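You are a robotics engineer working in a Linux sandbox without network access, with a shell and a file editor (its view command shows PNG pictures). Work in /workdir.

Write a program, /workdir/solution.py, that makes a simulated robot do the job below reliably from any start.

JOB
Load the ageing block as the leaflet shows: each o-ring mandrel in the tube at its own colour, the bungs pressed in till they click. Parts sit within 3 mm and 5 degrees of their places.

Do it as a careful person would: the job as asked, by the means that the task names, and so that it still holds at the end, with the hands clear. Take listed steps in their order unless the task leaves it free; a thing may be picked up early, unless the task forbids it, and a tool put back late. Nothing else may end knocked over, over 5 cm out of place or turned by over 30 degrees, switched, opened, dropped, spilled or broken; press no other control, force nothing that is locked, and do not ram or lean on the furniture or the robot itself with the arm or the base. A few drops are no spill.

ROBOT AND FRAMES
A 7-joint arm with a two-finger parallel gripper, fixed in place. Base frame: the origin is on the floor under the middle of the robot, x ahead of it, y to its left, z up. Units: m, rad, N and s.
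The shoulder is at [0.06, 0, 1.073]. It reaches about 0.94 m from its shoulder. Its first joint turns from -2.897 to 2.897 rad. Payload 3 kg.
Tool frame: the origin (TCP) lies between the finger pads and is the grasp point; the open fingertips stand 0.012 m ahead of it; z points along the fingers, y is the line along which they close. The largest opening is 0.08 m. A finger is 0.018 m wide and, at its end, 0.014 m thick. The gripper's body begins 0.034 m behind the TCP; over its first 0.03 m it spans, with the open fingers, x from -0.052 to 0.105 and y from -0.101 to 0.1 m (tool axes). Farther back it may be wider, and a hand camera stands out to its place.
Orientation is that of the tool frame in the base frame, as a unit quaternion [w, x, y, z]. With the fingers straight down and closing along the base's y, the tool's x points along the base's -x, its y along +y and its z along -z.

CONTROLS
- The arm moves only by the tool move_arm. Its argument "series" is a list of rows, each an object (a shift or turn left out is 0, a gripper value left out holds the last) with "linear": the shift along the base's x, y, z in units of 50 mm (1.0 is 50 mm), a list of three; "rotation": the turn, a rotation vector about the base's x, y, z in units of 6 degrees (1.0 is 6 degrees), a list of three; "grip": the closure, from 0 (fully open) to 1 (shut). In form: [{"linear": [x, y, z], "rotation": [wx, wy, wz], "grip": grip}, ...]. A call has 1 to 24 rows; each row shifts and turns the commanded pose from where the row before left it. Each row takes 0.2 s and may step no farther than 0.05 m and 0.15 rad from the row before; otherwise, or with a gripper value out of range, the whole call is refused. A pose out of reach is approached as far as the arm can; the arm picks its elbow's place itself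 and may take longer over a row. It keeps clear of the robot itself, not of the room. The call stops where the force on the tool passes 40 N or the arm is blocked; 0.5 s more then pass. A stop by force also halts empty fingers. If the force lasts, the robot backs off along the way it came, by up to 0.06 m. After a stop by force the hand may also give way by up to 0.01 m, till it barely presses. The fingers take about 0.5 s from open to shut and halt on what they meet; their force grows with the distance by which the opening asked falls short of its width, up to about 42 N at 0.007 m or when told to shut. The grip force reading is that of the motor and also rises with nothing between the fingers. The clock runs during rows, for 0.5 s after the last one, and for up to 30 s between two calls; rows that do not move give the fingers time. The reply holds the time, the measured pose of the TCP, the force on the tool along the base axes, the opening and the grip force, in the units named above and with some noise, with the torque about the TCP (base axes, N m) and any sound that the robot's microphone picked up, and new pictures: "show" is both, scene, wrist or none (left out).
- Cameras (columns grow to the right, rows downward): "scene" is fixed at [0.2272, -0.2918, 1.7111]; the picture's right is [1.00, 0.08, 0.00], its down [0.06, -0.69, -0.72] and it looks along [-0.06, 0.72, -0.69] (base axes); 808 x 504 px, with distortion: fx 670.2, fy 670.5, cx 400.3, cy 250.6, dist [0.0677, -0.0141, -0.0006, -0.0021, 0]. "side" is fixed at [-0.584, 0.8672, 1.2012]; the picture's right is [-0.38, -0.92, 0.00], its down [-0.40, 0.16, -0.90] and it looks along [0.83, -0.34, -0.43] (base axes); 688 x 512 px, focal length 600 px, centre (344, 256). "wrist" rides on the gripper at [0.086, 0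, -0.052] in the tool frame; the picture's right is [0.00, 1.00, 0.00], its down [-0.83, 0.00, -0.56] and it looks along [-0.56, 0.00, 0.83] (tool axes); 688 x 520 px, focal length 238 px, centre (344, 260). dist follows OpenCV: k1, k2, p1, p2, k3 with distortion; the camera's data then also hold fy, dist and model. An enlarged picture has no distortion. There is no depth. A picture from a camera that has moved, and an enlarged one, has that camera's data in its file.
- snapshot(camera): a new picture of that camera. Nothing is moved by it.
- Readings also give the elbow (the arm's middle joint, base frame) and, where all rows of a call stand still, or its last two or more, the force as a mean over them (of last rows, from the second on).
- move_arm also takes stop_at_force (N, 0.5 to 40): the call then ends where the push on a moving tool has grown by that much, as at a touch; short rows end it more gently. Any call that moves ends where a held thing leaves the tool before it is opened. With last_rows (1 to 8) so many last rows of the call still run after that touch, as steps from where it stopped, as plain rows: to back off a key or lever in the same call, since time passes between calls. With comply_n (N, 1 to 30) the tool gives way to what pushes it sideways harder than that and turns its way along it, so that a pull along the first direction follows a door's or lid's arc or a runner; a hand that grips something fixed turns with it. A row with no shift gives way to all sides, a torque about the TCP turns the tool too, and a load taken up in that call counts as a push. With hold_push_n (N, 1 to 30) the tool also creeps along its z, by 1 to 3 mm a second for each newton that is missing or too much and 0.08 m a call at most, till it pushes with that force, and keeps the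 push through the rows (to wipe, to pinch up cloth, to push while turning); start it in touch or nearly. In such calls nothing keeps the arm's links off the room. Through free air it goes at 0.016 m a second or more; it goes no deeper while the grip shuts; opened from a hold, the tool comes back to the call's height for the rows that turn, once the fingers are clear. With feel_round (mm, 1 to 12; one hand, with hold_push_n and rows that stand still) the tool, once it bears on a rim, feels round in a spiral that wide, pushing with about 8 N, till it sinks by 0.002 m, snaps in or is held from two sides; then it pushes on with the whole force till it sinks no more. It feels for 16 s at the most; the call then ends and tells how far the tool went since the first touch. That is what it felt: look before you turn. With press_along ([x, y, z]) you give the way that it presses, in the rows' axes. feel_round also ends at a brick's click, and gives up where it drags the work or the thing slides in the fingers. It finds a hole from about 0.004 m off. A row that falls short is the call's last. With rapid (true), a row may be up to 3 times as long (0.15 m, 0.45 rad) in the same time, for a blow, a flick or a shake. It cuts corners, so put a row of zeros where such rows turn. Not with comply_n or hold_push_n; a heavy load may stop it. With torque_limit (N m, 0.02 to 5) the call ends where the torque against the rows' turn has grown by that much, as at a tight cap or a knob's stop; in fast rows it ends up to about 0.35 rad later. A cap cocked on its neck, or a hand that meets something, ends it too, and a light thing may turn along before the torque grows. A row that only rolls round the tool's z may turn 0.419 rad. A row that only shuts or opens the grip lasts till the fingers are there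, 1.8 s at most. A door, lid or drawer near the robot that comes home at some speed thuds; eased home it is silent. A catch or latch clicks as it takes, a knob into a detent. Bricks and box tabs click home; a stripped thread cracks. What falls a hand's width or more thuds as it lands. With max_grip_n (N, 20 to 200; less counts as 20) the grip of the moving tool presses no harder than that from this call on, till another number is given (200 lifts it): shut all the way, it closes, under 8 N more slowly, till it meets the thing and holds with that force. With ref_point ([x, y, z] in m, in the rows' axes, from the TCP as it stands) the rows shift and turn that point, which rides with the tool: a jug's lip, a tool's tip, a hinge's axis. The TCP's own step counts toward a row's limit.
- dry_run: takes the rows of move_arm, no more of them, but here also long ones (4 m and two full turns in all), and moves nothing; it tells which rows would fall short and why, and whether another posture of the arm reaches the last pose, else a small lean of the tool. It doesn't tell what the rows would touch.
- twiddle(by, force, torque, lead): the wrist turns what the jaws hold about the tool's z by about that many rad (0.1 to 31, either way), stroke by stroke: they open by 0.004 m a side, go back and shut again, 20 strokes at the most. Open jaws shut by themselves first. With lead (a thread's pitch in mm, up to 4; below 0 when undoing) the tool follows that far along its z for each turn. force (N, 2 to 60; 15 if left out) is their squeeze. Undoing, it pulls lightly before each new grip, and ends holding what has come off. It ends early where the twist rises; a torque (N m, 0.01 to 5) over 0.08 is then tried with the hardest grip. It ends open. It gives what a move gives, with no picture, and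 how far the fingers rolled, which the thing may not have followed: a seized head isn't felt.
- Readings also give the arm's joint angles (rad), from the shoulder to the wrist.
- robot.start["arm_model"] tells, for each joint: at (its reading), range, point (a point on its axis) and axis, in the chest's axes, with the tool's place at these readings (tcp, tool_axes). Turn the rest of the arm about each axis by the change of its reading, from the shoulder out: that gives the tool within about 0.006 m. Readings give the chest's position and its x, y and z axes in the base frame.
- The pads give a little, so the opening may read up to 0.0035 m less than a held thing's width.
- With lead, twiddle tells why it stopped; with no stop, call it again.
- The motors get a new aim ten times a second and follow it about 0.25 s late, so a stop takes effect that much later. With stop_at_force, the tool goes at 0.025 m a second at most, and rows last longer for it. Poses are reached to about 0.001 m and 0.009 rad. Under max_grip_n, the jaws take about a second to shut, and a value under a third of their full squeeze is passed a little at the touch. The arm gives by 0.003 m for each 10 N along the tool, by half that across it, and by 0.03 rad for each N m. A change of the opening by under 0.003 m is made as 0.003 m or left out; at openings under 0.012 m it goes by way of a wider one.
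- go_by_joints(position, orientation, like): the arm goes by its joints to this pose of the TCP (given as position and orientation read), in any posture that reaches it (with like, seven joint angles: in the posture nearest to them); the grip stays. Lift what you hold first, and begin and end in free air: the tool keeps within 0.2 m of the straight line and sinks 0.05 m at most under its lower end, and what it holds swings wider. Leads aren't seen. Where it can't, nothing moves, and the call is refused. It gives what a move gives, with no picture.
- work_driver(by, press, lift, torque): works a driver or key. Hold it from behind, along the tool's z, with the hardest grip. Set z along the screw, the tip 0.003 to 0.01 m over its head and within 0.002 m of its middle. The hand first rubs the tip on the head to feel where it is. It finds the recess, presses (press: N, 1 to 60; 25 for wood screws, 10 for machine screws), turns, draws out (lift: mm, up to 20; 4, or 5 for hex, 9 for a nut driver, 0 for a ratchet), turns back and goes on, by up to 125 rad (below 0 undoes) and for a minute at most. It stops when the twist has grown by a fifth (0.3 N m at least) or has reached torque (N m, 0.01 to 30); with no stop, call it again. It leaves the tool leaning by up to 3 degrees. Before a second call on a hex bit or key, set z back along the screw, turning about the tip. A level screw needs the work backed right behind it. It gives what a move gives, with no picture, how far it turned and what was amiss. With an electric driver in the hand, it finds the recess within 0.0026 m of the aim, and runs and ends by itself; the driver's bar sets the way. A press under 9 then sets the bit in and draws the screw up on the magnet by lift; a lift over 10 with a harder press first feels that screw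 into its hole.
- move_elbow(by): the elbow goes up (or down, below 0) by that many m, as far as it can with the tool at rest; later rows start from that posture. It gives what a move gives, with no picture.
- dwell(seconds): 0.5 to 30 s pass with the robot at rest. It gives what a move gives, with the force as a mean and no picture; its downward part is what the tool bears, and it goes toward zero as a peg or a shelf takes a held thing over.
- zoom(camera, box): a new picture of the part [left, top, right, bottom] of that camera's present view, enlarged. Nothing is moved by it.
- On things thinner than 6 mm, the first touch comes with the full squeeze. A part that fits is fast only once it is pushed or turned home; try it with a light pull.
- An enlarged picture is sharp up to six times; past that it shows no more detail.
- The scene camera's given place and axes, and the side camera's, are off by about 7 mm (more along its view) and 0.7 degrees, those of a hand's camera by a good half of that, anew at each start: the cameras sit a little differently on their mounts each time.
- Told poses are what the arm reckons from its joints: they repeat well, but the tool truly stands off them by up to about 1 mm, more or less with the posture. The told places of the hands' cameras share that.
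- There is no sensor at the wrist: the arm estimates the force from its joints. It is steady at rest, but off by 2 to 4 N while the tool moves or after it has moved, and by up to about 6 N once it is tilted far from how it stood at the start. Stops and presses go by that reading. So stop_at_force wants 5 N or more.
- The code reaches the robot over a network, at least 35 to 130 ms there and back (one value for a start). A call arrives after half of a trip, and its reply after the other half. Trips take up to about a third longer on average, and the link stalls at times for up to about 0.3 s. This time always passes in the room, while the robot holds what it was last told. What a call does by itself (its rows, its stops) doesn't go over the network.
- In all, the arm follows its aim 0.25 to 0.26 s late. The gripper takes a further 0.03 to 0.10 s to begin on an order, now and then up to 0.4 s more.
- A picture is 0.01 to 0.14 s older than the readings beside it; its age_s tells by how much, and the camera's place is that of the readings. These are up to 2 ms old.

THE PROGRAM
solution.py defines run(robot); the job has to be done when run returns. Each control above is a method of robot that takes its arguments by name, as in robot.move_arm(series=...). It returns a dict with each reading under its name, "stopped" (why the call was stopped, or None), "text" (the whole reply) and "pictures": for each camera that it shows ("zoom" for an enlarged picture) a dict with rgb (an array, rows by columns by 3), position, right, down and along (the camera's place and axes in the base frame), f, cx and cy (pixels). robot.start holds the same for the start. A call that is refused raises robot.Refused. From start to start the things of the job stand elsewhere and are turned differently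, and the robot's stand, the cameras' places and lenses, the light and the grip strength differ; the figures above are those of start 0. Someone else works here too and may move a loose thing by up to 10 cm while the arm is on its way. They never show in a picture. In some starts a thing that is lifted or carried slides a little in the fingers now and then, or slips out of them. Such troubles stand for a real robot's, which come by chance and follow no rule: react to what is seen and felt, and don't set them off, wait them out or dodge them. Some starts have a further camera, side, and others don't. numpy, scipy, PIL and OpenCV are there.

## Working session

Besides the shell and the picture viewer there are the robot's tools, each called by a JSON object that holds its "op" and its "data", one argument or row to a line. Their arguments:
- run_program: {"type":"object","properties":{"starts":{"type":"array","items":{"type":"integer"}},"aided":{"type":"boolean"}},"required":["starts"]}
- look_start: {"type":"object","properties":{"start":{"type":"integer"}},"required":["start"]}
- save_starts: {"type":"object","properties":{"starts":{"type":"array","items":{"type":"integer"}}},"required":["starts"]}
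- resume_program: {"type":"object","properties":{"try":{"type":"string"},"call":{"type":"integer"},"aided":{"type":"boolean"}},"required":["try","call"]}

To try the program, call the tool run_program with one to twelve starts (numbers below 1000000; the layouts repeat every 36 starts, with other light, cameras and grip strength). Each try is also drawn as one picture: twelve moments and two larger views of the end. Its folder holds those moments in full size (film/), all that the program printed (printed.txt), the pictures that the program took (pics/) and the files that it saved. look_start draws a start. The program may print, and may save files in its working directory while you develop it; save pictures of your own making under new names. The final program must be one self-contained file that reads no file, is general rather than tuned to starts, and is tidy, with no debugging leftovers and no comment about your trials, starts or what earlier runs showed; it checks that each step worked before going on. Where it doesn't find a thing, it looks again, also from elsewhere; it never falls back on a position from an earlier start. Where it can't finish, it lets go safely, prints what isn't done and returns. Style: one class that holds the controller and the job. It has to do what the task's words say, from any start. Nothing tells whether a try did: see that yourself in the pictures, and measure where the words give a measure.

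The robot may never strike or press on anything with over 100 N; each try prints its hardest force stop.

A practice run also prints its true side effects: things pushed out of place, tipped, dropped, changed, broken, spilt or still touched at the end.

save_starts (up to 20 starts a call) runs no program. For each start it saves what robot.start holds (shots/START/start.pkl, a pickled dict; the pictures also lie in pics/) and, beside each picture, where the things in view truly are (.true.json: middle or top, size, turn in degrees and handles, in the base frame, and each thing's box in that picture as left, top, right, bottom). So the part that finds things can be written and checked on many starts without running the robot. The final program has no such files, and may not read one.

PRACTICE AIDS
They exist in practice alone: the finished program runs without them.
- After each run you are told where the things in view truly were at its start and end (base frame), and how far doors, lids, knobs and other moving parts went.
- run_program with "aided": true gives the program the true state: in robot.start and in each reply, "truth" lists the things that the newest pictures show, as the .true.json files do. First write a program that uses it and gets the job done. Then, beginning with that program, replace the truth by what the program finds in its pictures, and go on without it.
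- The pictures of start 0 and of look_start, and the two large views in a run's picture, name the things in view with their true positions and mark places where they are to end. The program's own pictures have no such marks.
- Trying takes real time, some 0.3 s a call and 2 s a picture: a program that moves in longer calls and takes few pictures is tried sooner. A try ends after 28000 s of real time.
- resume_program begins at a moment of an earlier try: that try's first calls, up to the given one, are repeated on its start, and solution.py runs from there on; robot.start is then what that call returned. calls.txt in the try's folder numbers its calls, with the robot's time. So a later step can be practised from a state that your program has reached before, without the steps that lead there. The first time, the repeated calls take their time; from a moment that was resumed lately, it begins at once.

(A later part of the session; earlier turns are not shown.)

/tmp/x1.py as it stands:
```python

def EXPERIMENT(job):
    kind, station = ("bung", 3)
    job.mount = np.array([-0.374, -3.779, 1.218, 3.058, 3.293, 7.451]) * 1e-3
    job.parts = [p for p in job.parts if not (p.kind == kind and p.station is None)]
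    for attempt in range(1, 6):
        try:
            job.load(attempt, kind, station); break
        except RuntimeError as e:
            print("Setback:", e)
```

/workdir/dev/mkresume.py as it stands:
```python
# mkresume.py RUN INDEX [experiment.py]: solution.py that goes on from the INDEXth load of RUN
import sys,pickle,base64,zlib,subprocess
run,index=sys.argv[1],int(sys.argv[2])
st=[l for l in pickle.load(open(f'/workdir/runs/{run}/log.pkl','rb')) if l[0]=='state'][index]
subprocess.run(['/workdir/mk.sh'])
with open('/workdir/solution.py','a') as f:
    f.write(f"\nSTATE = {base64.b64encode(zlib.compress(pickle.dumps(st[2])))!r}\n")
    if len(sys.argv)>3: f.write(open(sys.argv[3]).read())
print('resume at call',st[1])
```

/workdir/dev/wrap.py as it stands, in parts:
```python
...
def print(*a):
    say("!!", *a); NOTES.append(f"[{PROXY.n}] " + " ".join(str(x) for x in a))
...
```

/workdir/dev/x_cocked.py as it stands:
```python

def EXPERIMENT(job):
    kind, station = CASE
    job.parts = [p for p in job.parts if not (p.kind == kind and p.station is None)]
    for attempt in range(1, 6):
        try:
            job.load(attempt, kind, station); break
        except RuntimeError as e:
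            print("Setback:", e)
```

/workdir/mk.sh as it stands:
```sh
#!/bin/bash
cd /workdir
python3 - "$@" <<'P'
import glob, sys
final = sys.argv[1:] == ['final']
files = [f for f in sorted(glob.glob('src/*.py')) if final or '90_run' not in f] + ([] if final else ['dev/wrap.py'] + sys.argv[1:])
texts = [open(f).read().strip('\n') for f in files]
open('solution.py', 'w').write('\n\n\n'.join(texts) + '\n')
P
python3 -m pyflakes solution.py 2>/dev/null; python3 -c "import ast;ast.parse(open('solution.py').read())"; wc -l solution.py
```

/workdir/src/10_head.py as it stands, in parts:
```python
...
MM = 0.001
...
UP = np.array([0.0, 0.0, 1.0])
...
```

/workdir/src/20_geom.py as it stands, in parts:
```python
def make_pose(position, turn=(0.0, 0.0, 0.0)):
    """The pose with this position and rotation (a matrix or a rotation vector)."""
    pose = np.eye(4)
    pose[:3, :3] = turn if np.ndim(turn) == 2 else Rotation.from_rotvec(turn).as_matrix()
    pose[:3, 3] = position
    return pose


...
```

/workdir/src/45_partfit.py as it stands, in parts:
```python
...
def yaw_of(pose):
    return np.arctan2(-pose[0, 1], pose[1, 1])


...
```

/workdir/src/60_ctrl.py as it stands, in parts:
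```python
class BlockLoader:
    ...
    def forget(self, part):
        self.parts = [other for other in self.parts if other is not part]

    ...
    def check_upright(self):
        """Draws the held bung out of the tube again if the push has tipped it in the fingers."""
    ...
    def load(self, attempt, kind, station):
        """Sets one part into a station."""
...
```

```bash
cd /workdir && grep -v "block#\|elbow" runs/055_start31/detail.txt | cut -c1-150 | tail -42; sed -n 305,320p runs/045_start31/calls.txt | cut -c1-110
```

```text
   bung#5 0.39 dfoot [-1.1 -2.9  2.6] dtop [-1.1 -2.9  2.6]
   not seated bung 3
   bung#9 0.43 dfoot [ 1.  -3.2  0.4] dtop [ 1.  -3.2  0.4]
   not seated bung 3
   bung#13 0.28 dfoot [-2.7  0.3 -3.7] dtop [-2.7  0.3 -3.7]
   not seated bung 3
   askew bung 3 0.75 foot-entry [-2.5  8.2  0.7] tilt 47 middle [513.5 355.3 839.6] s 9.5
bung 3 tilt 47 call 14 t 540.9: at [511. 364. 831.] turn 69 lean 12 hold [ 0. -0. 25.] open 50 plan s 4.6
   bung#18 0.88 dfoot [ 0.1 -0.5  0.2] dtop [ 0.  -0.5  0.2]
   bung#22 0.72 dfoot [ 0.2 -0.2  0.5] dtop [ 0.1 -0.4  0.3]
   held#27 0.77 dfoot [-0.2  0.7 -0.2] dtop [-0.2  0.7 -0.2]
   held#27 0.64 dfoot [ 2.1  0.3 -1.8] dtop [ 2.1  0.3 -1.8]
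   held#27 0.63 dfoot [ 2.4  0.3 -1.8] dtop [ 2.3  0.3 -1.9]
   held#27 0.64 dfoot [ 2.5  0.3 -1.6] dtop [ 2.1  0.3 -1.9]
   tube#27 0.37 dfoot [-1.7  1.8  0. ] dtop [-1.7  1.8  0. ]
   held#29 0.78 dfoot [-0.   0.2 -0. ] dtop [-0.   0.2 -0. ]
   held#29 0.79 dfoot [ 0.3  0.2 -0.3] dtop [ 0.3  0.2 -0.3]
   held#29 0.75 dfoot [-1.3  0.1 -1. ] dtop [-0.   0.1  0. ]
   held#29 0.78 dfoot [-1.   0.1 -0.8] dtop [-0.   0.1 -0. ]
   pushed: from 11.6 [-0. -0.  2.]
   pushed 8 foot z 12.7 turn 52 snapped False Fmax 8.1
   held#38 0.79 dfoot [-0. -0. -0.] dtop [-0. -0. -0.]
   held#38 0.79 dfoot [ 0.5 -0.1 -0.4] dtop [ 0.5 -0.1 -0.4]
   held#38 0.78 dfoot [-1.9 -0.  -0.5] dtop [-0.5 -0.   0.6]
   held#38 0.80 dfoot [-1.1 -0.  -0.4] dtop [-0.2 -0.   0.2]
   pushed: from 12.0 [0. 2. 1.]
   pushed 8 foot z 11.7 turn 52 snapped False Fmax 8.6
   held#46 0.79 dfoot [0.1 0.1 0. ] dtop [0.1 0.1 0. ]
   held#46 0.79 dfoot [ 0.3  0.1 -0.1] dtop [ 0.3  0.1 -0.1]
   held#46 0.78 dfoot [-1.9  0.1 -0.5] dtop [-0.5  0.1  0.6]
   held#46 0.80 dfoot [-1.   0.1 -0.4] dtop [-0.1  0.1  0.3]
   pushed: from 11.8 [-1. -0.  2.]
   pushed 8 foot z 12.7 turn 51 snapped False Fmax 8.0
   held#55 0.78 dfoot [ 0.1 -0.   0. ] dtop [ 0.1 -0.   0. ]
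   held#55 0.79 dfoot [ 0.3 -0.  -0.1] dtop [ 0.3 -0.  -0.1]
   held#55 0.77 dfoot [-1.9 -0.  -0.5] dtop [-0.5 -0.   0.6]
   held#55 0.79 dfoot [-1.1 -0.  -0.4] dtop [-0.1 -0.   0.3]
   in: turn 52 foot-seat [-1.  -0.2  6. ] w 0.0321
   pushed: from 6.8 [ 1. -1.  5.]
   heard snap call 63
   pushed 25 foot z 0.5 turn 137 snapped True Fmax 22.8
   bung#68 0.90 dfoot [ 0.6 -2.4 -0.1] dtop [ 0.7 -2.5 -0.1]
305 444.6 s move_arm
306 445.8 s move_arm
307 447.4 s move_arm
308 447.6 s dry_run
309 447.7 s dry_run
310 451.5 s move_arm
311 453.3 s move_arm
312 455.2 s move_arm
313 457.0 s move_arm
314 458.2 s move_arm
315 459.7 s move_arm
316 463.5 s move_arm
317 464.5 s move_arm
318 468.4 s move_arm
319 470.2 s move_arm
320 472.0 s move_arm
```

```bash
cd /workdir && ls -t dev/x_*.py | head -5; (cat dev/x_cocked.py; echo 'CASE=("pipe",3)') > /tmp/x1.py; python3 dev/mkresume.py 047_start186 15 /tmp/x1.py; cat $(ls -t dev/x_*.py | sed -n 2,4p) | head -70
```

```text
dev/x_cocked.py
dev/x_one.py
dev/x_near.py
dev/x_drop2.py
dev/x_bung.py
2097 solution.py
resume at call 392


def EXPERIMENT(job):
    job.persist(4, job.load, "tube", 3)


def EXPERIMENT(job):
    rng = np.random.default_rng(0); out = []
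    for _ in range(500):
        r, a = rng.uniform(0.2, 0.38), bearing(job.tool[:3, 3]) + rng.uniform(-1.2, 0.5)
        tool = facing(SHOULDER * [1, 1, 0] + heading(a) * r + UP * rng.uniform(0.75, 0.93), rng.uniform(-100, 190) * DEG, rng.choice([0, 0, 12, -12, 24, -24, 32, -32]) * DEG)
        ok = job.can_reach([tool]); out.append((tool, ok, job.robot.texts[-1]))
    pickle.dump(out, open("near.pkl", "wb"))
_run = run
def run(robot):
    robot.start = {**robot.move_arm(series=[{}]), "pictures": robot.snapshot(camera="wrist")["pictures"]}
    _run(robot)


def EXPERIMENT(job):
    rng = np.random.default_rng(int(abs(job.robot.start["pictures"]["scene"]["position"][0]) * 1e6))
    LIMIT[0] = 5
    for kind in ("bung", "pipe"):
        for station in rng.permutation(4)[:2]:
            DROP[(kind, int(station))] = int(rng.integers(3, 11))
    say(DROP)
    job.do_job()
```

{"op": "resume_program", "data": {
  "try": "045_start186",
  "call": 470
}}

```text
start 186: the program ran to its end; ended at 698 s after 35 calls; force stops 0; side effects: none; picture: runs/056_start186/film.png
truly, at the start (base frame, m): ageing block middle [0.581, 0.424, 0.757], turned 148.0 degrees; ageing tube middle [0.264, 0.487, 0.772], turned -85.0 degrees; ageing tube middle [0.215, 0.43, 0.772], turned 13.0 degrees; ageing tube middle [0.285, 0.711, 0.772], turned 167.0 degrees; ageing tube middle [0.373, 0.648, 0.776], turned 63.0 degrees; o-ring mandrel middle [0.696, 0.248, 0.762], turned 74.0 degrees; o-ring mandrel middle [0.65, 0.207, 0.762], turned 106.0 degrees; o-ring mandrel middle [0.646, 0.104, 0.762], turned 54.0 degrees; o-ring mandrel middle [0.631, 0.013, 0.762], turned -101.0 degrees; vent pipe middle [0.51, 0.19, 0.766], turned 61.0 degrees; vent pipe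 middle [0.55, 0.167, 0.766], turned 61.0 degrees; vent pipe middle [0.533, 0.23, 0.766], turned 61.0 degrees; vent pipe middle [0.573, 0.207, 0.766], turned 61.0 degrees; bored bung middle [0.318, 0.382, 0.742], turned -28.0 degrees; bored bung middle [0.436, 0.54, 0.742], turned -175.0 degrees; bored bung middle [0.427, 0.351, 0.742], turned -144.0 degrees
truly, at the end (base frame, m): ageing block middle [0.581, 0.424, 0.757], turned 148.0 degrees; ageing tube middle [0.552, 0.431, 0.787], turned -107.0 degrees; ageing tube middle [0.649, 0.371, 0.787], turned 13.0 degrees; ageing tube middle [0.6, 0.401, 0.787], turned -171.0 degrees; ageing tube middle [0.504, 0.462, 0.787], turned -157.0 degrees; o-ring mandrel middle [0.65, 0.37, 0.781], turned 113.0 degrees; o-ring mandrel middle [0.6, 0.402, 0.781], turned 172.0 degrees; o-ring mandrel middle [0.551, 0.432, 0.781], turned 144.0 degrees; o-ring mandrel middle [0.503, 0.462, 0.781], turned -71.0 degrees; vent pipe middle [0.551, 0.431, 0.856], turned 95.0 degrees; vent pipe middle [0.649, 0.371, 0.856], turned 83.0 degrees; vent pipe middle [0.504, 0.461, 0.856], turned 100.0 degrees; vent pipe middle [0.6, 0.4, 0.856], turned 95.0 degrees; bored bung middle [0.6, 0.401, 0.83], turned 9.0 degrees; bored bung middle [0.504, 0.462, 0.83], turned 23.0 degrees; bored bung middle [0.649, 0.371, 0.83], turned -77.0 degrees

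loaded 16 clicked 4 calls 33 real 64
```

```bash
cd /workdir && cat > dev/x_tipped.py <<'E'

def EXPERIMENT(job):
    kind, station = ("bung", 3)
    job.mount = np.array([-0.374, -3.779, 1.218, 3.058, 3.293, 7.451]) * 1e-3
    job.held = [p for p in job.parts if p.kind == kind and p.station is None][0]; job.forget(job.held)
    job.grip = np.linalg.inv(job.tool) @ make_pose(job.tool[:3, 3] - UP * 22 * MM, UP * yaw_of(job.tool))
    job.snapped = False
    try:
        job.check_upright()
    except RuntimeError as e:
        print("Setback:", e)
    for attempt in range(1, 6):
        try:
            job.load(attempt, kind, station); break
        except RuntimeError as e:
            print("Setback:", e)
E
python3 dev/mkresume.py 047_start31 11 dev/x_tipped.py
```

```text
2097 solution.py
resume at call 290
```

{"op": "resume_program", "data": {
  "try": "045_start31",
  "call": 314
}}

```text
start 31: the program ran to its end; ended at 556 s after 62 calls; force stops 0; side effects: none; picture: runs/057_start31/film.png
truly, at the start (base frame, m): ageing block middle [0.571, 0.291, 0.757], turned 126.0 degrees; ageing tube middle [0.38, 0.498, 0.772], turned 58.0 degrees; ageing tube middle [0.358, 0.413, 0.772], turned -14.0 degrees; ageing tube middle [0.526, 0.573, 0.776], turned 30.0 degrees; ageing tube middle [0.558, 0.517, 0.776], turned 30.0 degrees; o-ring mandrel middle [0.562, 0.073, 0.762], turned -142.0 degrees; o-ring mandrel middle [0.458, -0.014, 0.762], turned 10.0 degrees; o-ring mandrel middle [0.468, 0.032, 0.762], turned -101.0 degrees; o-ring mandrel middle [0.399, -0.05, 0.762], turned 101.0 degrees; vent pipe middle [0.462, 0.143, 0.766], turned -1.0 degrees; vent pipe middle [0.461, 0.097, 0.766], turned -1.0 degrees; vent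 pipe middle [0.508, 0.141, 0.766], turned -1.0 degrees; vent pipe middle [0.507, 0.095, 0.766], turned -1.0 degrees; bored bung middle [0.415, 0.384, 0.742], turned -16.0 degrees; bored bung middle [0.389, 0.289, 0.742], turned -146.0 degrees; bored bung middle [0.4, 0.189, 0.742], turned -179.0 degrees
truly, at the end (base frame, m): ageing block middle [0.571, 0.291, 0.757], turned 126.0 degrees; ageing tube middle [0.613, 0.216, 0.787], turned 62.0 degrees; ageing tube middle [0.58, 0.263, 0.787], turned -25.0 degrees; ageing tube middle [0.547, 0.309, 0.787], turned 114.0 degrees; ageing tube middle [0.513, 0.354, 0.787], turned -39.0 degrees; o-ring mandrel middle [0.614, 0.217, 0.781], turned -125.0 degrees; o-ring mandrel middle [0.58, 0.263, 0.781], turned 11.0 degrees; o-ring mandrel middle [0.547, 0.308, 0.781], turned 65.0 degrees; o-ring mandrel middle [0.512, 0.354, 0.781], turned 59.0 degrees; vent pipe middle [0.462, 0.143, 0.766], turned -1.0 degrees; vent pipe middle [0.461, 0.097, 0.766], turned -1.0 degrees; vent pipe middle [0.508, 0.141, 0.766], turned -1.0 degrees; vent pipe middle [0.507, 0.095, 0.766], turned -1.0 degrees; bored bung middle [0.547, 0.309, 0.83], turned 114.0 degrees; bored bung middle [0.58, 0.263, 0.83], turned -115.0 degrees; bored bung middle [0.513, 0.354, 0.83], turned 51.0 degrees
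[2] Setback: the bung tipped in the tube's mouth
loaded 12 clicked 4 calls 60 real 211
```

```bash
cd /workdir && grep -v "block#\|elbow" runs/057_start31/detail.txt | cut -c1-150 | tail -52
```

```text
   held#1 0.26 dfoot [1.3 0.  0. ] dtop [1.3 0.  0. ]
   held#1 0.29 dfoot [ 4.1 -0.1  8.1] dtop [ 4.1 -0.1  8.1]
   held#1 0.38 dfoot [-3.1  0.2 -5.4] dtop [ 1.1  0.2 -5. ]
   held#1 0.57 dfoot [-4.5  0.3 -5.2] dtop [ 3.1  0.3 -4. ]
   upright? 0.26/0 0.29/0 0.38/10 0.57/18
!! Setback: the bung tipped in the tube's mouth
bench ['tube', 'pipe'] pip:0.65 pip:0.64 pip:0.60 pip:0.59 call 16
   held#20 0.61 dfoot [0.2 0.2 0.1] dtop [0.2 0.2 0.1]
   held#20 0.62 dfoot [-0.4  0.3  0.5] dtop [-0.4  0.2  0.5]
   held#20 0.61 dfoot [0.1 0.2 0.4] dtop [-0.1  0.2  0.3]
   held#20 0.62 dfoot [-0.2  0.2  0.5] dtop [-0.3  0.2  0.5]
   tube#20 0.35 dfoot [-0.1 -0.5  0. ] dtop [-0.1 -0.5  0. ]
   held#22 0.58 dfoot [0.1 0.2 0. ] dtop [0.1 0.2 0. ]
   held#22 0.57 dfoot [-0.8  0.1  0.6] dtop [-0.8  0.1  0.6]
   held#22 0.62 dfoot [ 2.   0.3 -0.2] dtop [ 0.2  0.3 -0.8]
   held#22 0.60 dfoot [ 2.2  0.2 -0.3] dtop [ 0.3  0.2 -0.9]
   pushed: from 12.3 [-1. -1.  0.]
   pushed 8 foot z 13.0 turn 42 snapped False Fmax 8.8
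   held#30 0.56 dfoot [0.2 0.2 0.1] dtop [0.2 0.2 0.1]
   held#30 0.57 dfoot [-0.9 -0.   0.7] dtop [-0.9  0.   0.7]
   held#30 0.63 dfoot [ 1.9  0.2 -0.1] dtop [-0.   0.2 -0.7]
   held#30 0.68 dfoot [1.4 0.2 0.1] dtop [-0.4  0.2 -0.5]
   pushed: from 12.1 [-1. -1.  2.]
   pushed 8 foot z 11.6 turn 42 snapped False Fmax 5.0
   held#38 0.58 dfoot [-0.1 -0.  -0. ] dtop [-0.1  0.  -0. ]
   held#38 0.59 dfoot [-2.6  0.1  0.8] dtop [-2.6  0.1  0.8]
   held#38 0.73 dfoot [0.3 0.1 0.2] dtop [-1.3  0.1 -0.3]
   held#38 0.74 dfoot [-1.6  0.1  0.7] dtop [-2.5  0.1  0.4]
   in: turn 42 foot-seat [1.7 1.9 8.9] w 0.0307
   pushed: from 6.2 [-1. -5.  8.]
   pushed 25 foot z 6.2 turn 127 snapped False Fmax 25.2
   held#48 0.63 dfoot [-1.9 -0.1 -0.6] dtop [-1.9 -0.1 -0.6]
   held#48 0.64 dfoot [-3.6 -0.1  0.5] dtop [-3.6 -0.1  0.5]
   held#48 0.76 dfoot [ 1.  -0.1 -0.6] dtop [-0.6 -0.1 -1.1]
   held#48 0.77 dfoot [-2.1 -0.1  0.2] dtop [-2.7 -0.1  0. ]
   upright? 0.63/0 0.64/0 0.76/4 0.77/1
   pushed: from 7.4 [-5. -4.  5.]
   heard snap call 56
   pushed 30 foot z 1.2 turn 127 snapped True Fmax 30.2
   bung#60 0.86 dfoot [ 0.  -1.3  0.3] dtop [ 0.  -1.3  0.3]
[2] Setback: the bung tipped in the tube's mouth
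```

```bash
cd /workdir; ./mk.sh final && python3 dev/lint.py; cp solution.py final_v3.py; ./mk.sh; cat dev/bungs.sh
```

```text
1954 solution.py
unused in free_hand {'attempt'}
once: ['__init__']
self undefined set() self unused set()
long [] blank3 0
2097 solution.py
for d in "$@"; do echo -n "$d"; awk '/^bung [0-9]/{f=1} /^pipe [0-9]/{f=0} f' $d/detail.txt | grep  "pushed\|^bung [0-9]\|in: \|Setback" | sed -E 's/ tilt .*: at .*//; s/snapped//; s/foot-seat//; s/foot z/z/; s/turn /t/; s/False/-/; s/True/SNAP/; s/Fmax /F/; s/pushed /p/; s/ w 0.0/ w/' | tr -s ' ' | awk '/^bung/{printf "\n"} {printf "%s;", $0}' | cut -c1-600; echo; done
```

{"op": "run_program", "data": {
  "starts": [30,189,190,191,192,193,194,195,196,197,198,199]
}}

```text
start 30: the program ran to its end; ended at 610 s after 422 calls; force stops 0; side effects: none; picture: runs/058_start30/film.png
truly, at the start (base frame, m): ageing block middle [0.386, 0.652, 0.757], turned -26.0 degrees; ageing tube middle [0.126, 0.638, 0.772], turned -175.0 degrees; ageing tube middle [0.163, 0.683, 0.776], turned 45.0 degrees; ageing tube middle [0.234, 0.804, 0.772], turned -176.0 degrees; ageing tube middle [0.208, 0.728, 0.776], turned 45.0 degrees; o-ring mandrel middle [0.608, 0.451, 0.762], turned 20.0 degrees; o-ring mandrel middle [0.468, 0.381, 0.762], turned 153.0 degrees; o-ring mandrel middle [0.559, 0.42, 0.762], turned 7.0 degrees; o-ring mandrel middle [0.537, 0.315, 0.762], turned 137.0 degrees; vent pipe middle [0.462, 0.47, 0.766], turned 48.0 degrees; vent pipe middle [0.496, 0.439, 0.766], turned 48.0 degrees; vent pipe middle [0.493, 0.504, 0.766], turned 48.0 degrees; vent pipe middle [0.527, 0.473, 0.766], turned 48.0 degrees; bored bung middle [0.242, 0.616, 0.742],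 turned 178.0 degrees; bored bung middle [0.333, 0.539, 0.742], turned 127.0 degrees; bored bung middle [0.401, 0.457, 0.742], turned -55.0 degrees
truly, at the end (base frame, m): ageing block middle [0.387, 0.652, 0.757], turned -26.0 degrees; ageing tube middle [0.415, 0.647, 0.787], turned 72.0 degrees; ageing tube middle [0.314, 0.698, 0.787], turned 73.0 degrees; ageing tube middle [0.468, 0.622, 0.787], turned -53.0 degrees; ageing tube middle [0.365, 0.672, 0.787], turned 83.0 degrees; o-ring mandrel middle [0.313, 0.698, 0.781], turned 90.0 degrees; o-ring mandrel middle [0.364, 0.673, 0.781], turned -74.0 degrees; o-ring mandrel middle [0.415, 0.647, 0.781], turned -66.0 degrees; o-ring mandrel middle [0.467, 0.622, 0.781], turned -94.0 degrees; vent pipe middle [0.365, 0.672, 0.856], turned 66.0 degrees; vent pipe middle [0.314, 0.697, 0.856], turned 113.0 degrees; vent pipe middle [0.468, 0.622, 0.856], turned 57.0 degrees; vent pipe middle [0.415, 0.647, 0.856], turned 101.0 degrees; bored bung middle [0.468, 0.622, 0.83], turned -143.0 degrees; bored bung middle [0.314, 0.698, 0.83], turned -107.0 degrees; bored bung middle [0.365, 0.672, 0.83], turned -7.0 degrees

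loaded 16 clicked 4 calls 422 real 968

start 189: the program ran to its end; ended at 705 s after 488 calls; force stops 1, the hardest at 40 N; side effects: none; picture: runs/058_start189/film.png
truly, at the start (base frame, m): ageing block middle [0.632, 0.249, 0.757], turned -118.0 degrees; ageing tube middle [0.458, 0.514, 0.772], turned -28.0 degrees; ageing tube middle [0.494, 0.346, 0.772], turned -132.0 degrees; ageing tube middle [0.645, 0.642, 0.772], turned -14.0 degrees; ageing tube middle [0.591, 0.432, 0.776], turned 6.0 degrees; o-ring mandrel middle [0.466, -0.03, 0.762], turned 66.0 degrees; o-ring mandrel middle [0.422, 0.066, 0.762], turned -81.0 degrees; o-ring mandrel middle [0.527, -0.056, 0.762], turned 127.0 degrees; o-ring mandrel middle [0.476, -0.119, 0.762], turned -165.0 degrees; vent pipe middle [0.592, 0.066, 0.766], turned -13.0 degrees; vent pipe middle [0.582, 0.022, 0.766], turned -13.0 degrees; vent pipe middle [0.637, 0.056, 0.766], turned -13.0 degrees; vent pipe middle [0.627, 0.011, 0.766], turned -13.0 degrees; bored bung middle [0.499, 0.26, 0.742], turned 150.0 degrees; bored bung middle [0.433, 0.32, 0.742], turned 170.0 degrees; bored bung middle [0.51, 0.094, 0.742], turned -1.0 degrees
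truly, at the end (base frame, m): ageing block middle [0.632, 0.249, 0.757], turned -118.0 degrees; ageing tube middle [0.627, 0.22, 0.787], turned 25.0 degrees; ageing tube middle [0.653, 0.27, 0.787], turned -8.0 degrees; ageing tube middle [0.6, 0.169, 0.787], turned -7.0 degrees; ageing tube middle [0.68, 0.321, 0.787], turned 116.0 degrees; o-ring mandrel middle [0.68, 0.32, 0.781], turned 180.0 degrees; o-ring mandrel middle [0.653, 0.271, 0.781], turned 50.0 degrees; o-ring mandrel middle [0.627, 0.22, 0.781], turned 176.0 degrees; o-ring mandrel middle [0.6, 0.169, 0.781], turned -140.0 degrees; vent pipe middle [0.679, 0.321, 0.856], turned -55.0 degrees; vent pipe middle [0.653, 0.27, 0.856], turned -25.0 degrees; vent pipe middle [0.6, 0.169, 0.856], turned -17.0 degrees; vent pipe middle [0.627, 0.22, 0.856], turned -55.0 degrees; bored bung middle [0.6, 0.169, 0.83], turned -97.0 degrees; bored bung middle [0.68, 0.321, 0.83], turned 26.0 degrees; bored bung middle [0.653, 0.27, 0.83], turned 172.0 degrees
[393] Setback: the pipe isn't seen in its place.
loaded 16 clicked 4 calls 488 real 1056

start 190: the program ran to its end; ended at 627 s after 433 calls; force stops 0; side effects: none; picture: runs/058_start190/film.png
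truly, at the start (base frame, m): ageing block middle [0.166, 0.63, 0.757], turned -25.0 degrees; ageing tube middle [-0.205, 0.72, 0.772], turned -78.0 degrees; ageing tube middle [-0.184, 0.616, 0.772], turned 54.0 degrees; ageing tube middle [0.009, 0.726, 0.772], turned 153.0 degrees; ageing tube middle [-0.043, 0.673, 0.776], turned 42.0 degrees; o-ring mandrel middle [0.331, 0.413, 0.762], turned 10.0 degrees; o-ring mandrel middle [0.202, 0.377, 0.762], turned -81.0 degrees; o-ring mandrel middle [0.321, 0.351, 0.762], turned 21.0 degrees; o-ring mandrel middle [0.308, 0.294, 0.762], turned 56.0 degrees; vent pipe middle [0.255, 0.494, 0.766], turned 22.0 degrees; vent pipe middle [0.273, 0.452, 0.766], turned 22.0 degrees; vent pipe middle [0.298, 0.512, 0.766], turned 22.0 degrees; vent pipe middle [0.315, 0.469, 0.766], turned 22.0 degrees; bored bung middle [0.0, 0.593, 0.742], turned -78.0 degrees; bored bung middle [0.027, 0.477, 0.742], turned -10.0 degrees; bored bung middle [0.085, 0.525, 0.742], turned 178.0 degrees
truly, at the end (base frame, m): ageing block middle [0.166, 0.63, 0.757], turned -25.0 degrees; ageing tube middle [0.248, 0.601, 0.787], turned 36.0 degrees; ageing tube middle [0.144, 0.65, 0.787], turned 172.0 degrees; ageing tube middle [0.196, 0.626, 0.787], turned -112.0 degrees; ageing tube middle [0.092, 0.675, 0.787], turned -163.0 degrees; o-ring mandrel middle [0.093, 0.674, 0.781], turned -150.0 degrees; o-ring mandrel middle [0.144, 0.65, 0.781], turned 21.0 degrees; o-ring mandrel middle [0.195, 0.627, 0.781], turned 125.0 degrees; o-ring mandrel middle [0.248, 0.602, 0.781], turned -163.0 degrees; vent pipe middle [0.144, 0.65, 0.856], turned 35.0 degrees; vent pipe middle [0.196, 0.626, 0.856], turned 30.0 degrees; vent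 pipe middle [0.248, 0.601, 0.856], turned 25.0 degrees; vent pipe middle [0.093, 0.674, 0.856], turned 35.0 degrees; bored bung middle [0.248, 0.601, 0.83], turned 126.0 degrees; bored bung middle [0.144, 0.65, 0.83], turned 172.0 degrees; bored bung middle [0.092, 0.675, 0.83], turned -73.0 degrees

loaded 16 clicked 4 calls 433 real 984

start 191: the program ran to its end; ended at 580 s after 407 calls; force stops 0; side effects: none; picture: runs/058_start191/film.png
truly, at the start (base frame, m): ageing block middle [0.731, 0.227, 0.757], turned -85.0 degrees; ageing tube middle [0.611, 0.597, 0.772], turned -107.0 degrees; ageing tube middle [0.476, 0.49, 0.772], turned 15.0 degrees; ageing tube middle [0.746, 0.548, 0.772], turned 100.0 degrees; ageing tube middle [0.535, 0.345, 0.772], turned 122.0 degrees; o-ring mandrel middle [0.75, 0.043, 0.762], turned 166.0 degrees; o-ring mandrel middle [0.559, -0.029, 0.762], turned -69.0 degrees; o-ring mandrel middle [0.654, -0.069, 0.762], turned 23.0 degrees; o-ring mandrel middle [0.487, -0.068, 0.762], turned 75.0 degrees; vent pipe middle [0.572, 0.073, 0.766], turned 0.0 degrees; vent pipe middle [0.572, 0.027, 0.766], turned 0.0 degrees; vent pipe middle [0.618, 0.073, 0.766], turned 0.0 degrees; vent pipe middle [0.618, 0.027, 0.766], turned 0.0 degrees; bored bung middle [0.527, 0.28, 0.742], turned -130.0 degrees; bored bung middle [0.589, 0.193, 0.742], turned -75.0 degrees; bored bung middle [0.498, 0.162, 0.742], turned -66.0 degrees
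truly, at the end (base frame, m): ageing block middle [0.732, 0.227, 0.757], turned -85.0 degrees; ageing tube middle [0.743, 0.2, 0.787], turned -22.0 degrees; ageing tube middle [0.732, 0.313, 0.787], turned 50.0 degrees; ageing tube middle [0.749, 0.143, 0.787], turned -87.0 degrees; ageing tube middle [0.738, 0.257, 0.787], turned -130.0 degrees; o-ring mandrel middle [0.732, 0.312, 0.781], turned -168.0 degrees; o-ring mandrel middle [0.737, 0.256, 0.781], turned 77.0 degrees; o-ring mandrel middle [0.744, 0.199, 0.781], turned 128.0 degrees; o-ring mandrel middle [0.749, 0.143, 0.781], turned -119.0 degrees; vent pipe middle [0.732, 0.313, 0.856], turned -25.0 degrees; vent pipe middle [0.738, 0.257, 0.856], turned 20.0 degrees; vent pipe middle [0.742, 0.199, 0.856], turned -35.0 degrees; vent pipe middle [0.748, 0.143, 0.856], turned 13.0 degrees; bored bung middle [0.743, 0.2, 0.83], turned -22.0 degrees; bored bung middle [0.732, 0.313, 0.83], turned -40.0 degrees; bored bung middle [0.738, 0.257, 0.83], turned 50.0 degrees

loaded 16 clicked 4 calls 407 real 908

start 192: the program ran to its end; ended at 1394 s after 718 calls; force stops 0; side effects: none; picture: runs/058_start192/film.png
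truly, at the start (base frame, m): ageing block middle [0.31, 0.566, 0.757], turned -22.0 degrees; ageing tube middle [-0.06, 0.671, 0.772], turned 123.0 degrees; ageing tube middle [0.008, 0.528, 0.772], turned 161.0 degrees; ageing tube middle [0.19, 0.689, 0.772], turned 27.0 degrees; ageing tube middle [0.149, 0.653, 0.772], turned -109.0 degrees; o-ring mandrel middle [0.426, 0.273, 0.762], turned -80.0 degrees; o-ring mandrel middle [0.266, 0.291, 0.762], turned 50.0 degrees; o-ring mandrel middle [0.511, 0.418, 0.762], turned -37.0 degrees; o-ring mandrel middle [0.354, 0.233, 0.762], turned 114.0 degrees; vent pipe middle [0.357, 0.378, 0.766], turned 35.0 degrees; vent pipe middle [0.384, 0.34, 0.766], turned 35.0 degrees; vent pipe middle [0.395, 0.404, 0.766], turned 35.0 degrees; vent pipe middle [0.421, 0.367, 0.766], turned 35.0 degrees; bored bung middle [0.095, 0.46, 0.742], turned 39.0 degrees; bored bung middle [0.172, 0.491, 0.742], turned -173.0 degrees; bored bung middle [0.267, 0.435, 0.742], turned 168.0 degrees
truly, at the end (base frame, m): ageing block middle [0.31, 0.566, 0.757], turned -22.0 degrees; ageing tube middle [0.234, 0.606, 0.787], turned 160.0 degrees; ageing tube middle [0.34, 0.564, 0.787], turned -149.0 degrees; ageing tube middle [0.287, 0.585, 0.787], turned 128.0 degrees; ageing tube middle [0.392, 0.542, 0.787], turned -29.0 degrees; o-ring mandrel middle [0.233, 0.607, 0.781], turned -14.0 degrees; o-ring mandrel middle [0.287, 0.586, 0.781], turned 139.0 degrees; o-ring mandrel middle [0.339, 0.563, 0.781], turned 18.0 degrees; o-ring mandrel middle [0.392, 0.543, 0.781], turned 180.0 degrees; vent pipe middle [0.234, 0.607, 0.856], turned -28.0 degrees; vent pipe middle [0.34, 0.564, 0.856], turned -2.0 degrees; vent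 pipe middle [0.534, 0.251, 0.737], turned 90.0 degrees; vent pipe middle [0.286, 0.586, 0.856], turned -1.0 degrees; bored bung middle [0.34, 0.564, 0.83], turned 121.0 degrees; bored bung middle [0.287, 0.585, 0.83], turned -52.0 degrees; bored bung middle [0.392, 0.542, 0.83], turned -29.0 degrees
[106] Setback: the tube slipped out of the fingers.
[143] Setback: the tube slipped out of the fingers.
[416] Setback: the pipe slipped out of the fingers.
[513] Setback: no pipe can be reached.
[544] Setback: no pipe can be reached.
[576] Setback: no pipe can be reached.
[607] Setback: no pipe can be reached.
[637] Setback: no pipe can be reached.
[684] Setback: no pipe can be reached.
[716] Setback: no pipe can be reached.
[718] Not done: the green station, from its pipe on.
loaded 15 clicked 4 calls 718 real 1794

start 193: the program ran to its end; ended at 603 s after 437 calls; force stops 0; side effects: none; picture: runs/058_start193/film.png
truly, at the start (base frame, m): ageing block middle [0.566, -0.311, 0.757], turned -146.0 degrees; ageing tube middle [0.727, 0.073, 0.772], turned 63.0 degrees; ageing tube middle [0.576, 0.034, 0.772], turned -74.0 degrees; ageing tube middle [0.617, 0.075, 0.772], turned 61.0 degrees; ageing tube middle [0.596, -0.112, 0.772], turned 47.0 degrees; o-ring mandrel middle [0.417, -0.507, 0.762], turned 115.0 degrees; o-ring mandrel middle [0.281, -0.291, 0.762], turned -38.0 degrees; o-ring mandrel middle [0.263, -0.373, 0.762], turned 33.0 degrees; o-ring mandrel middle [0.302, -0.439, 0.762], turned 156.0 degrees; vent pipe middle [0.366, -0.236, 0.766], turned -47.0 degrees; vent pipe middle [0.333, -0.268, 0.766], turned -47.0 degrees; vent pipe middle [0.398, -0.27, 0.766], turned -47.0 degrees; vent pipe middle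 [0.364, -0.301, 0.766], turned -47.0 degrees; bored bung middle [0.474, -0.097, 0.742], turned 109.0 degrees; bored bung middle [0.539, -0.174, 0.742], turned 8.0 degrees; bored bung middle [0.412, -0.172, 0.742], turned -175.0 degrees
truly, at the end (base frame, m): ageing block middle [0.566, -0.311, 0.757], turned -146.0 degrees; ageing tube middle [0.548, -0.334, 0.787], turned 53.0 degrees; ageing tube middle [0.5, -0.366, 0.787], turned -65.0 degrees; ageing tube middle [0.595, -0.302, 0.787], turned 111.0 degrees; ageing tube middle [0.642, -0.27, 0.787], turned 98.0 degrees; o-ring mandrel middle [0.642, -0.27, 0.781], turned -151.0 degrees; o-ring mandrel middle [0.594, -0.302, 0.781], turned 18.0 degrees; o-ring mandrel middle [0.547, -0.334, 0.781], turned 57.0 degrees; o-ring mandrel middle [0.501, -0.367, 0.781], turned -139.0 degrees; vent pipe middle [0.642, -0.269, 0.856], turned -79.0 degrees; vent pipe middle [0.595, -0.302, 0.856], turned -50.0 degrees; vent pipe middle [0.548, -0.334, 0.856], turned -55.0 degrees; vent pipe middle [0.5, -0.366, 0.856], turned -60.0 degrees; bored bung middle [0.642, -0.27, 0.83], turned -172.0 degrees; bored bung middle [0.595, -0.302, 0.83], turned 111.0 degrees; bored bung middle [0.548, -0.334, 0.83], turned -37.0 degrees
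[370] Setback: the pipe slipped out of the fingers.
loaded 16 clicked 4 calls 437 real 908

start 194: the program ran to its end; ended at 638 s after 429 calls; force stops 1, the hardest at 40 N; side effects: none; picture: runs/058_start194/film.png
truly, at the start (base frame, m): ageing block middle [0.283, 0.643, 0.757], turned -43.0 degrees; ageing tube middle [-0.064, 0.659, 0.772], turned -180.0 degrees; ageing tube middle [0.073, 0.632, 0.776], turned 41.0 degrees; ageing tube middle [0.096, 0.846, 0.772], turned -72.0 degrees; ageing tube middle [0.121, 0.674, 0.776], turned 41.0 degrees; o-ring mandrel middle [0.372, 0.465, 0.762], turned 26.0 degrees; o-ring mandrel middle [0.461, 0.321, 0.762], turned -64.0 degrees; o-ring mandrel middle [0.479, 0.367, 0.762], turned -43.0 degrees; o-ring mandrel middle [0.293, 0.316, 0.762], turned 121.0 degrees; vent pipe middle [0.279, 0.401, 0.766], turned 46.0 degrees; vent pipe middle [0.312, 0.369, 0.766], turned 46.0 degrees; vent pipe middle [0.311, 0.434, 0.766], turned 46.0 degrees; vent pipe middle [0.344, 0.402, 0.766], turned 46.0 degrees; bored bung middle [0.136, 0.584, 0.742], turned -131.0 degrees; bored bung middle [0.195, 0.526, 0.742], turned -67.0 degrees; bored bung middle [0.207, 0.413, 0.742], turned 52.0 degrees
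truly, at the end (base frame, m): ageing block middle [0.283, 0.643, 0.757], turned -43.0 degrees; ageing tube middle [0.226, 0.707, 0.787], turned -135.0 degrees; ageing tube middle [0.268, 0.669, 0.787], turned 106.0 degrees; ageing tube middle [0.352, 0.591, 0.787], turned -13.0 degrees; ageing tube middle [0.31, 0.63, 0.787], turned 107.0 degrees; o-ring mandrel middle [0.227, 0.707, 0.781], turned 113.0 degrees; o-ring mandrel middle [0.268, 0.668, 0.781], turned 35.0 degrees; o-ring mandrel middle [0.31, 0.629, 0.781], turned 7.0 degrees; o-ring mandrel middle [0.352, 0.592, 0.781], turned 147.0 degrees; vent pipe middle [0.311, 0.63, 0.856], turned 15.0 degrees; vent pipe middle [0.352, 0.591, 0.856], turned 45.0 degrees; vent pipe middle [0.226, 0.707, 0.856], turned 23.0 degrees; vent pipe middle [0.268, 0.668, 0.856], turned 53.0 degrees; bored bung middle [0.226, 0.707, 0.83], turned -45.0 degrees; bored bung middle [0.268, 0.669, 0.83], turned 106.0 degrees; bored bung middle [0.31, 0.63, 0.83], turned -163.0 degrees
[292] Setback: a tube holder isn't where it was.
loaded 16 clicked 4 calls 429 real 956

start 195: the program ran to its end; ended at 591 s after 404 calls; force stops 0; side effects: none; picture: runs/058_start195/film.png
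truly, at the start (base frame, m): ageing block middle [0.626, 0.322, 0.757], turned -107.0 degrees; ageing tube middle [0.365, 0.658, 0.772], turned -162.0 degrees; ageing tube middle [0.442, 0.498, 0.776], turned 5.0 degrees; ageing tube middle [0.442, 0.671, 0.772], turned 97.0 degrees; ageing tube middle [0.629, 0.55, 0.772], turned 89.0 degrees; o-ring mandrel middle [0.673, 0.07, 0.762], turned 16.0 degrees; o-ring mandrel middle [0.411, 0.178, 0.762], turned -149.0 degrees; o-ring mandrel middle [0.6, 0.018, 0.762], turned 156.0 degrees; o-ring mandrel middle [0.482, 0.008, 0.762], turned 7.0 degrees; vent pipe middle [0.503, 0.142, 0.766], turned -11.0 degrees; vent pipe middle [0.494, 0.097, 0.766], turned -11.0 degrees; vent pipe middle [0.548, 0.133, 0.766], turned -11.0 degrees; vent pipe middle [0.539, 0.088, 0.766], turned -11.0 degrees; bored bung middle [0.391, 0.424, 0.742], turned -99.0 degrees; bored bung middle [0.459, 0.384, 0.742], turned 105.0 degrees; bored bung middle [0.412, 0.325, 0.742], turned -13.0 degrees
truly, at the end (base frame, m): ageing block middle [0.626, 0.322, 0.757], turned -107.0 degrees; ageing tube middle [0.642, 0.346, 0.787], turned -124.0 degrees; ageing tube middle [0.659, 0.401, 0.787], turned -44.0 degrees; ageing tube middle [0.626, 0.292, 0.787], turned -179.0 degrees; ageing tube middle [0.609, 0.237, 0.787], turned 124.0 degrees; o-ring mandrel middle [0.66, 0.401, 0.781], turned -8.0 degrees; o-ring mandrel middle [0.643, 0.347, 0.781], turned -130.0 degrees; o-ring mandrel middle [0.627, 0.291, 0.781], turned -86.0 degrees; o-ring mandrel middle [0.609, 0.237, 0.781], turned 29.0 degrees; vent pipe middle [0.659, 0.401, 0.856], turned -45.0 degrees; vent pipe middle [0.642, 0.346, 0.856], turned -74.0 degrees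; vent pipe middle [0.626, 0.292, 0.856], turned -45.0 degrees; vent pipe middle [0.609, 0.237, 0.856], turned -18.0 degrees; bored bung middle [0.659, 0.401, 0.83], turned -44.0 degrees; bored bung middle [0.626, 0.292, 0.83], turned -89.0 degrees; bored bung middle [0.642, 0.346, 0.83], turned 56.0 degrees

loaded 16 clicked 4 calls 404 real 923

start 196: the program ran to its end; ended at 583 s after 413 calls; force stops 0; side effects: none; picture: runs/058_start196/film.png
truly, at the start (base frame, m): ageing block middle [0.631, 0.307, 0.757], turned -82.0 degrees; ageing tube middle [0.38, 0.595, 0.772], turned -58.0 degrees; ageing tube middle [0.448, 0.518, 0.776], turned 0.0 degrees; ageing tube middle [0.546, 0.656, 0.772], turned -89.0 degrees; ageing tube middle [0.571, 0.532, 0.772], turned 98.0 degrees; o-ring mandrel middle [0.417, 0.126, 0.762], turned -53.0 degrees; o-ring mandrel middle [0.474, 0.133, 0.762], turned 52.0 degrees; o-ring mandrel middle [0.595, 0.031, 0.762], turned -133.0 degrees; o-ring mandrel middle [0.516, 0.033, 0.762], turned -17.0 degrees; vent pipe middle [0.572, 0.138, 0.766], turned 10.0 degrees; vent pipe middle [0.579, 0.093, 0.766], turned 10.0 degrees; vent pipe middle [0.617, 0.146, 0.766], turned 10.0 degrees; vent pipe middle [0.625, 0.1, 0.766], turned 10.0 degrees; bored bung middle [0.41, 0.355, 0.742], turned 157.0 degrees; bored bung middle [0.486, 0.341, 0.742], turned 58.0 degrees; bored bung middle [0.492, 0.414, 0.742], turned -161.0 degrees
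truly, at the end (base frame, m): ageing block middle [0.632, 0.307, 0.757], turned -82.0 degrees; ageing tube middle [0.629, 0.394, 0.787], turned 67.0 degrees; ageing tube middle [0.636, 0.337, 0.787], turned 115.0 degrees; ageing tube middle [0.652, 0.224, 0.787], turned -59.0 degrees; ageing tube middle [0.644, 0.28, 0.787], turned 158.0 degrees; o-ring mandrel middle [0.628, 0.394, 0.781], turned 98.0 degrees; o-ring mandrel middle [0.636, 0.338, 0.781], turned 110.0 degrees; o-ring mandrel middle [0.643, 0.279, 0.781], turned -67.0 degrees; o-ring mandrel middle [0.652, 0.224, 0.781], turned 26.0 degrees; vent pipe middle [0.629, 0.394, 0.857], turned 21.0 degrees; vent pipe middle [0.636, 0.337, 0.856], turned 20.0 degrees; vent pipe middle [0.643, 0.28, 0.856], turned -25.0 degrees; vent pipe middle [0.651, 0.224, 0.856], turned 6.0 degrees; bored bung middle [0.644, 0.28, 0.83], turned -112.0 degrees; bored bung middle [0.629, 0.394, 0.831], turned -113.0 degrees; bored bung middle [0.652, 0.224, 0.83], turned -59.0 degrees

loaded 16 clicked 4 calls 413 real 910

start 197: the program ran to its end; ended at 688 s after 473 calls; force stops 0; side effects: none; picture: runs/058_start197/film.png
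truly, at the start (base frame, m): ageing block middle [0.592, -0.168, 0.757], turned -133.0 degrees; ageing tube middle [0.781, 0.165, 0.772], turned 26.0 degrees; ageing tube middle [0.598, 0.145, 0.772], turned -73.0 degrees; ageing tube middle [0.814, 0.052, 0.772], turned 5.0 degrees; ageing tube middle [0.767, -0.023, 0.772], turned 121.0 degrees; o-ring mandrel middle [0.447, -0.236, 0.762], turned -38.0 degrees; o-ring mandrel middle [0.213, -0.227, 0.762], turned -146.0 degrees; o-ring mandrel middle [0.438, -0.29, 0.762], turned -174.0 degrees; o-ring mandrel middle [0.272, -0.212, 0.762], turned 1.0 degrees; vent pipe middle [0.418, -0.124, 0.766], turned -36.0 degrees; vent pipe middle [0.391, -0.161, 0.766], turned -36.0 degrees; vent pipe middle [0.455, -0.151, 0.766], turned -36.0 degrees; vent pipe middle [0.428, -0.188, 0.766], turned -36.0 degrees; bored bung middle [0.526, 0.058, 0.742], turned 68.0 degrees; bored bung middle [0.72, -0.068, 0.742], turned 68.0 degrees; bored bung middle [0.519, -0.089, 0.742], turned -104.0 degrees
truly, at the end (base frame, m): ageing block middle [0.592, -0.168, 0.757], turned -133.0 degrees; ageing tube middle [0.618, -0.154, 0.787], turned -165.0 degrees; ageing tube middle [0.579, -0.195, 0.787], turned 1.0 degrees; ageing tube middle [0.54, -0.237, 0.787], turned 63.0 degrees; ageing tube middle [0.657, -0.112, 0.787], turned -37.0 degrees; o-ring mandrel middle [0.657, -0.112, 0.781], turned -179.0 degrees; o-ring mandrel middle [0.617, -0.154, 0.781], turned 11.0 degrees; o-ring mandrel middle [0.578, -0.195, 0.781], turned -80.0 degrees; o-ring mandrel middle [0.54, -0.238, 0.781], turned 76.0 degrees; vent pipe middle [0.656, -0.112, 0.856], turned -69.0 degrees; vent pipe middle [0.618, -0.154, 0.856],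 turned -39.0 degrees; vent pipe middle [0.579, -0.195, 0.856], turned -67.0 degrees; vent pipe middle [0.54, -0.237, 0.856], turned -39.0 degrees; bored bung middle [0.657, -0.112, 0.83], turned -37.0 degrees; bored bung middle [0.54, -0.237, 0.83], turned 153.0 degrees; bored bung middle [0.579, -0.195, 0.83], turned 1.0 degrees
[278] Setback: the bung tipped in the tube's mouth.
loaded 16 clicked 4 calls 473 real 1055

start 198: the program ran to its end; ended at 550 s after 402 calls; force stops 0; side effects: none; picture: runs/058_start198/film.png
truly, at the start (base frame, m): ageing block middle [0.759, 0.205, 0.757], turned -96.0 degrees; ageing tube middle [0.703, 0.6, 0.772], turned -40.0 degrees; ageing tube middle [0.529, 0.379, 0.772], turned -104.0 degrees; ageing tube middle [0.828, 0.432, 0.772], turned 33.0 degrees; ageing tube middle [0.719, 0.384, 0.772], turned -138.0 degrees; o-ring mandrel middle [0.728, 0.026, 0.762], turned -24.0 degrees; o-ring mandrel middle [0.533, -0.061, 0.762], turned 105.0 degrees; o-ring mandrel middle [0.761, -0.05, 0.762], turned -39.0 degrees; o-ring mandrel middle [0.698, -0.028, 0.762], turned -69.0 degrees; vent pipe middle [0.567, 0.059, 0.766], turned -5.0 degrees; vent pipe middle [0.562, 0.013, 0.766], turned -5.0 degrees; vent pipe middle [0.613, 0.054, 0.766], turned -5.0 degrees; vent pipe middle [0.608, 0.009, 0.766], turned -5.0 degrees; bored bung middle [0.664, 0.298, 0.742], turned -133.0 degrees; bored bung middle [0.52, 0.236, 0.742], turned -157.0 degrees; bored bung middle [0.662, 0.173, 0.742], turned -130.0 degrees
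truly, at the end (base frame, m): ageing block middle [0.759, 0.205, 0.757], turned -96.0 degrees; ageing tube middle [0.764, 0.175, 0.787], turned 22.0 degrees; ageing tube middle [0.771, 0.232, 0.787], turned -7.0 degrees; ageing tube middle [0.758, 0.119, 0.787], turned 73.0 degrees; ageing tube middle [0.777, 0.289, 0.787], turned -74.0 degrees; o-ring mandrel middle [0.777, 0.29, 0.781], turned 34.0 degrees; o-ring mandrel middle [0.772, 0.232, 0.781], turned -131.0 degrees; o-ring mandrel middle [0.764, 0.176, 0.781], turned 6.0 degrees; o-ring mandrel middle [0.758, 0.119, 0.781], turned -70.0 degrees; vent pipe middle [0.777, 0.289, 0.856], turned -35.0 degrees; vent pipe middle [0.771, 0.233, 0.856], turned 1.0 degrees; vent pipe middle [0.764, 0.176, 0.856], turned -29.0 degrees; vent pipe middle [0.758, 0.119, 0.856], turned -8.0 degrees; bored bung middle [0.771, 0.232, 0.83], turned -7.0 degrees; bored bung middle [0.777, 0.289, 0.83], turned -74.0 degrees; bored bung middle [0.758, 0.119, 0.83], turned -17.0 degrees

loaded 16 clicked 4 calls 402 real 845

start 199: the program ran to its end; ended at 1206 s after 635 calls; force stops 0; side effects: none; picture: runs/058_start199/film.png
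truly, at the start (base frame, m): ageing block middle [0.643, 0.391, 0.757], turned -94.0 degrees; ageing tube middle [0.39, 0.62, 0.772], turned -28.0 degrees; ageing tube middle [0.413, 0.475, 0.772], turned -18.0 degrees; ageing tube middle [0.488, 0.699, 0.772], turned -151.0 degrees; ageing tube middle [0.558, 0.49, 0.772], turned 103.0 degrees; o-ring mandrel middle [0.637, 0.221, 0.762], turned -129.0 degrees; o-ring mandrel middle [0.392, 0.094, 0.762], turned -143.0 degrees; o-ring mandrel middle [0.506, 0.126, 0.762], turned 121.0 degrees; o-ring mandrel middle [0.53, 0.048, 0.762], turned 138.0 degrees; vent pipe middle [0.448, 0.244, 0.766], turned -12.0 degrees; vent pipe middle [0.438, 0.199, 0.766], turned -12.0 degrees; vent pipe middle [0.493, 0.235, 0.766], turned -12.0 degrees; vent pipe middle [0.483, 0.19, 0.766], turned -12.0 degrees; bored bung middle [0.349, 0.445, 0.742], turned 36.0 degrees; bored bung middle [0.558, 0.387, 0.742], turned 28.0 degrees; bored bung middle [0.454, 0.359, 0.742], turned 54.0 degrees
truly, at the end (base frame, m): ageing block middle [0.643, 0.391, 0.757], turned -94.0 degrees; ageing tube middle [0.658, 0.475, 0.787], turned 94.0 degrees; ageing tube middle [0.654, 0.418, 0.787], turned 12.0 degrees; ageing tube middle [0.646, 0.305, 0.787], turned -34.0 degrees; ageing tube middle [0.651, 0.361, 0.787], turned 147.0 degrees; o-ring mandrel middle [0.659, 0.476, 0.781], turned 33.0 degrees; o-ring mandrel middle [0.654, 0.419, 0.781], turned 175.0 degrees; o-ring mandrel middle [0.651, 0.362, 0.781], turned 146.0 degrees; o-ring mandrel middle [0.645, 0.305, 0.781], turned -126.0 degrees; vent pipe middle [0.654, 0.419, 0.856], turned -35.0 degrees; vent pipe middle [0.446, 0.207, 0.774], turned -105.0 degrees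; vent pipe middle [0.658, 0.476, 0.856], turned -35.0 degrees; vent pipe middle [0.65, 0.361, 0.856], turned -12.0 degrees; bored bung middle [0.658, 0.475, 0.83], turned -176.0 degrees; bored bung middle [0.651, 0.361, 0.83], turned 147.0 degrees; bored bung middle [0.654, 0.418, 0.83], turned 102.0 degrees
[394] Setback: the pipe slipped out of the fingers.
[446] Setback: no pipe can be reached.
[477] Setback: no pipe can be reached.
[509] Setback: no pipe can be reached.
[540] Setback: no pipe can be reached.
[573] Setback: no pipe can be reached.
[604] Setback: no pipe can be reached.
[634] Setback: no pipe can be reached.
[635] Not done: the green station, from its pipe on.
loaded 15 clicked 4 calls 635 real 1576
```

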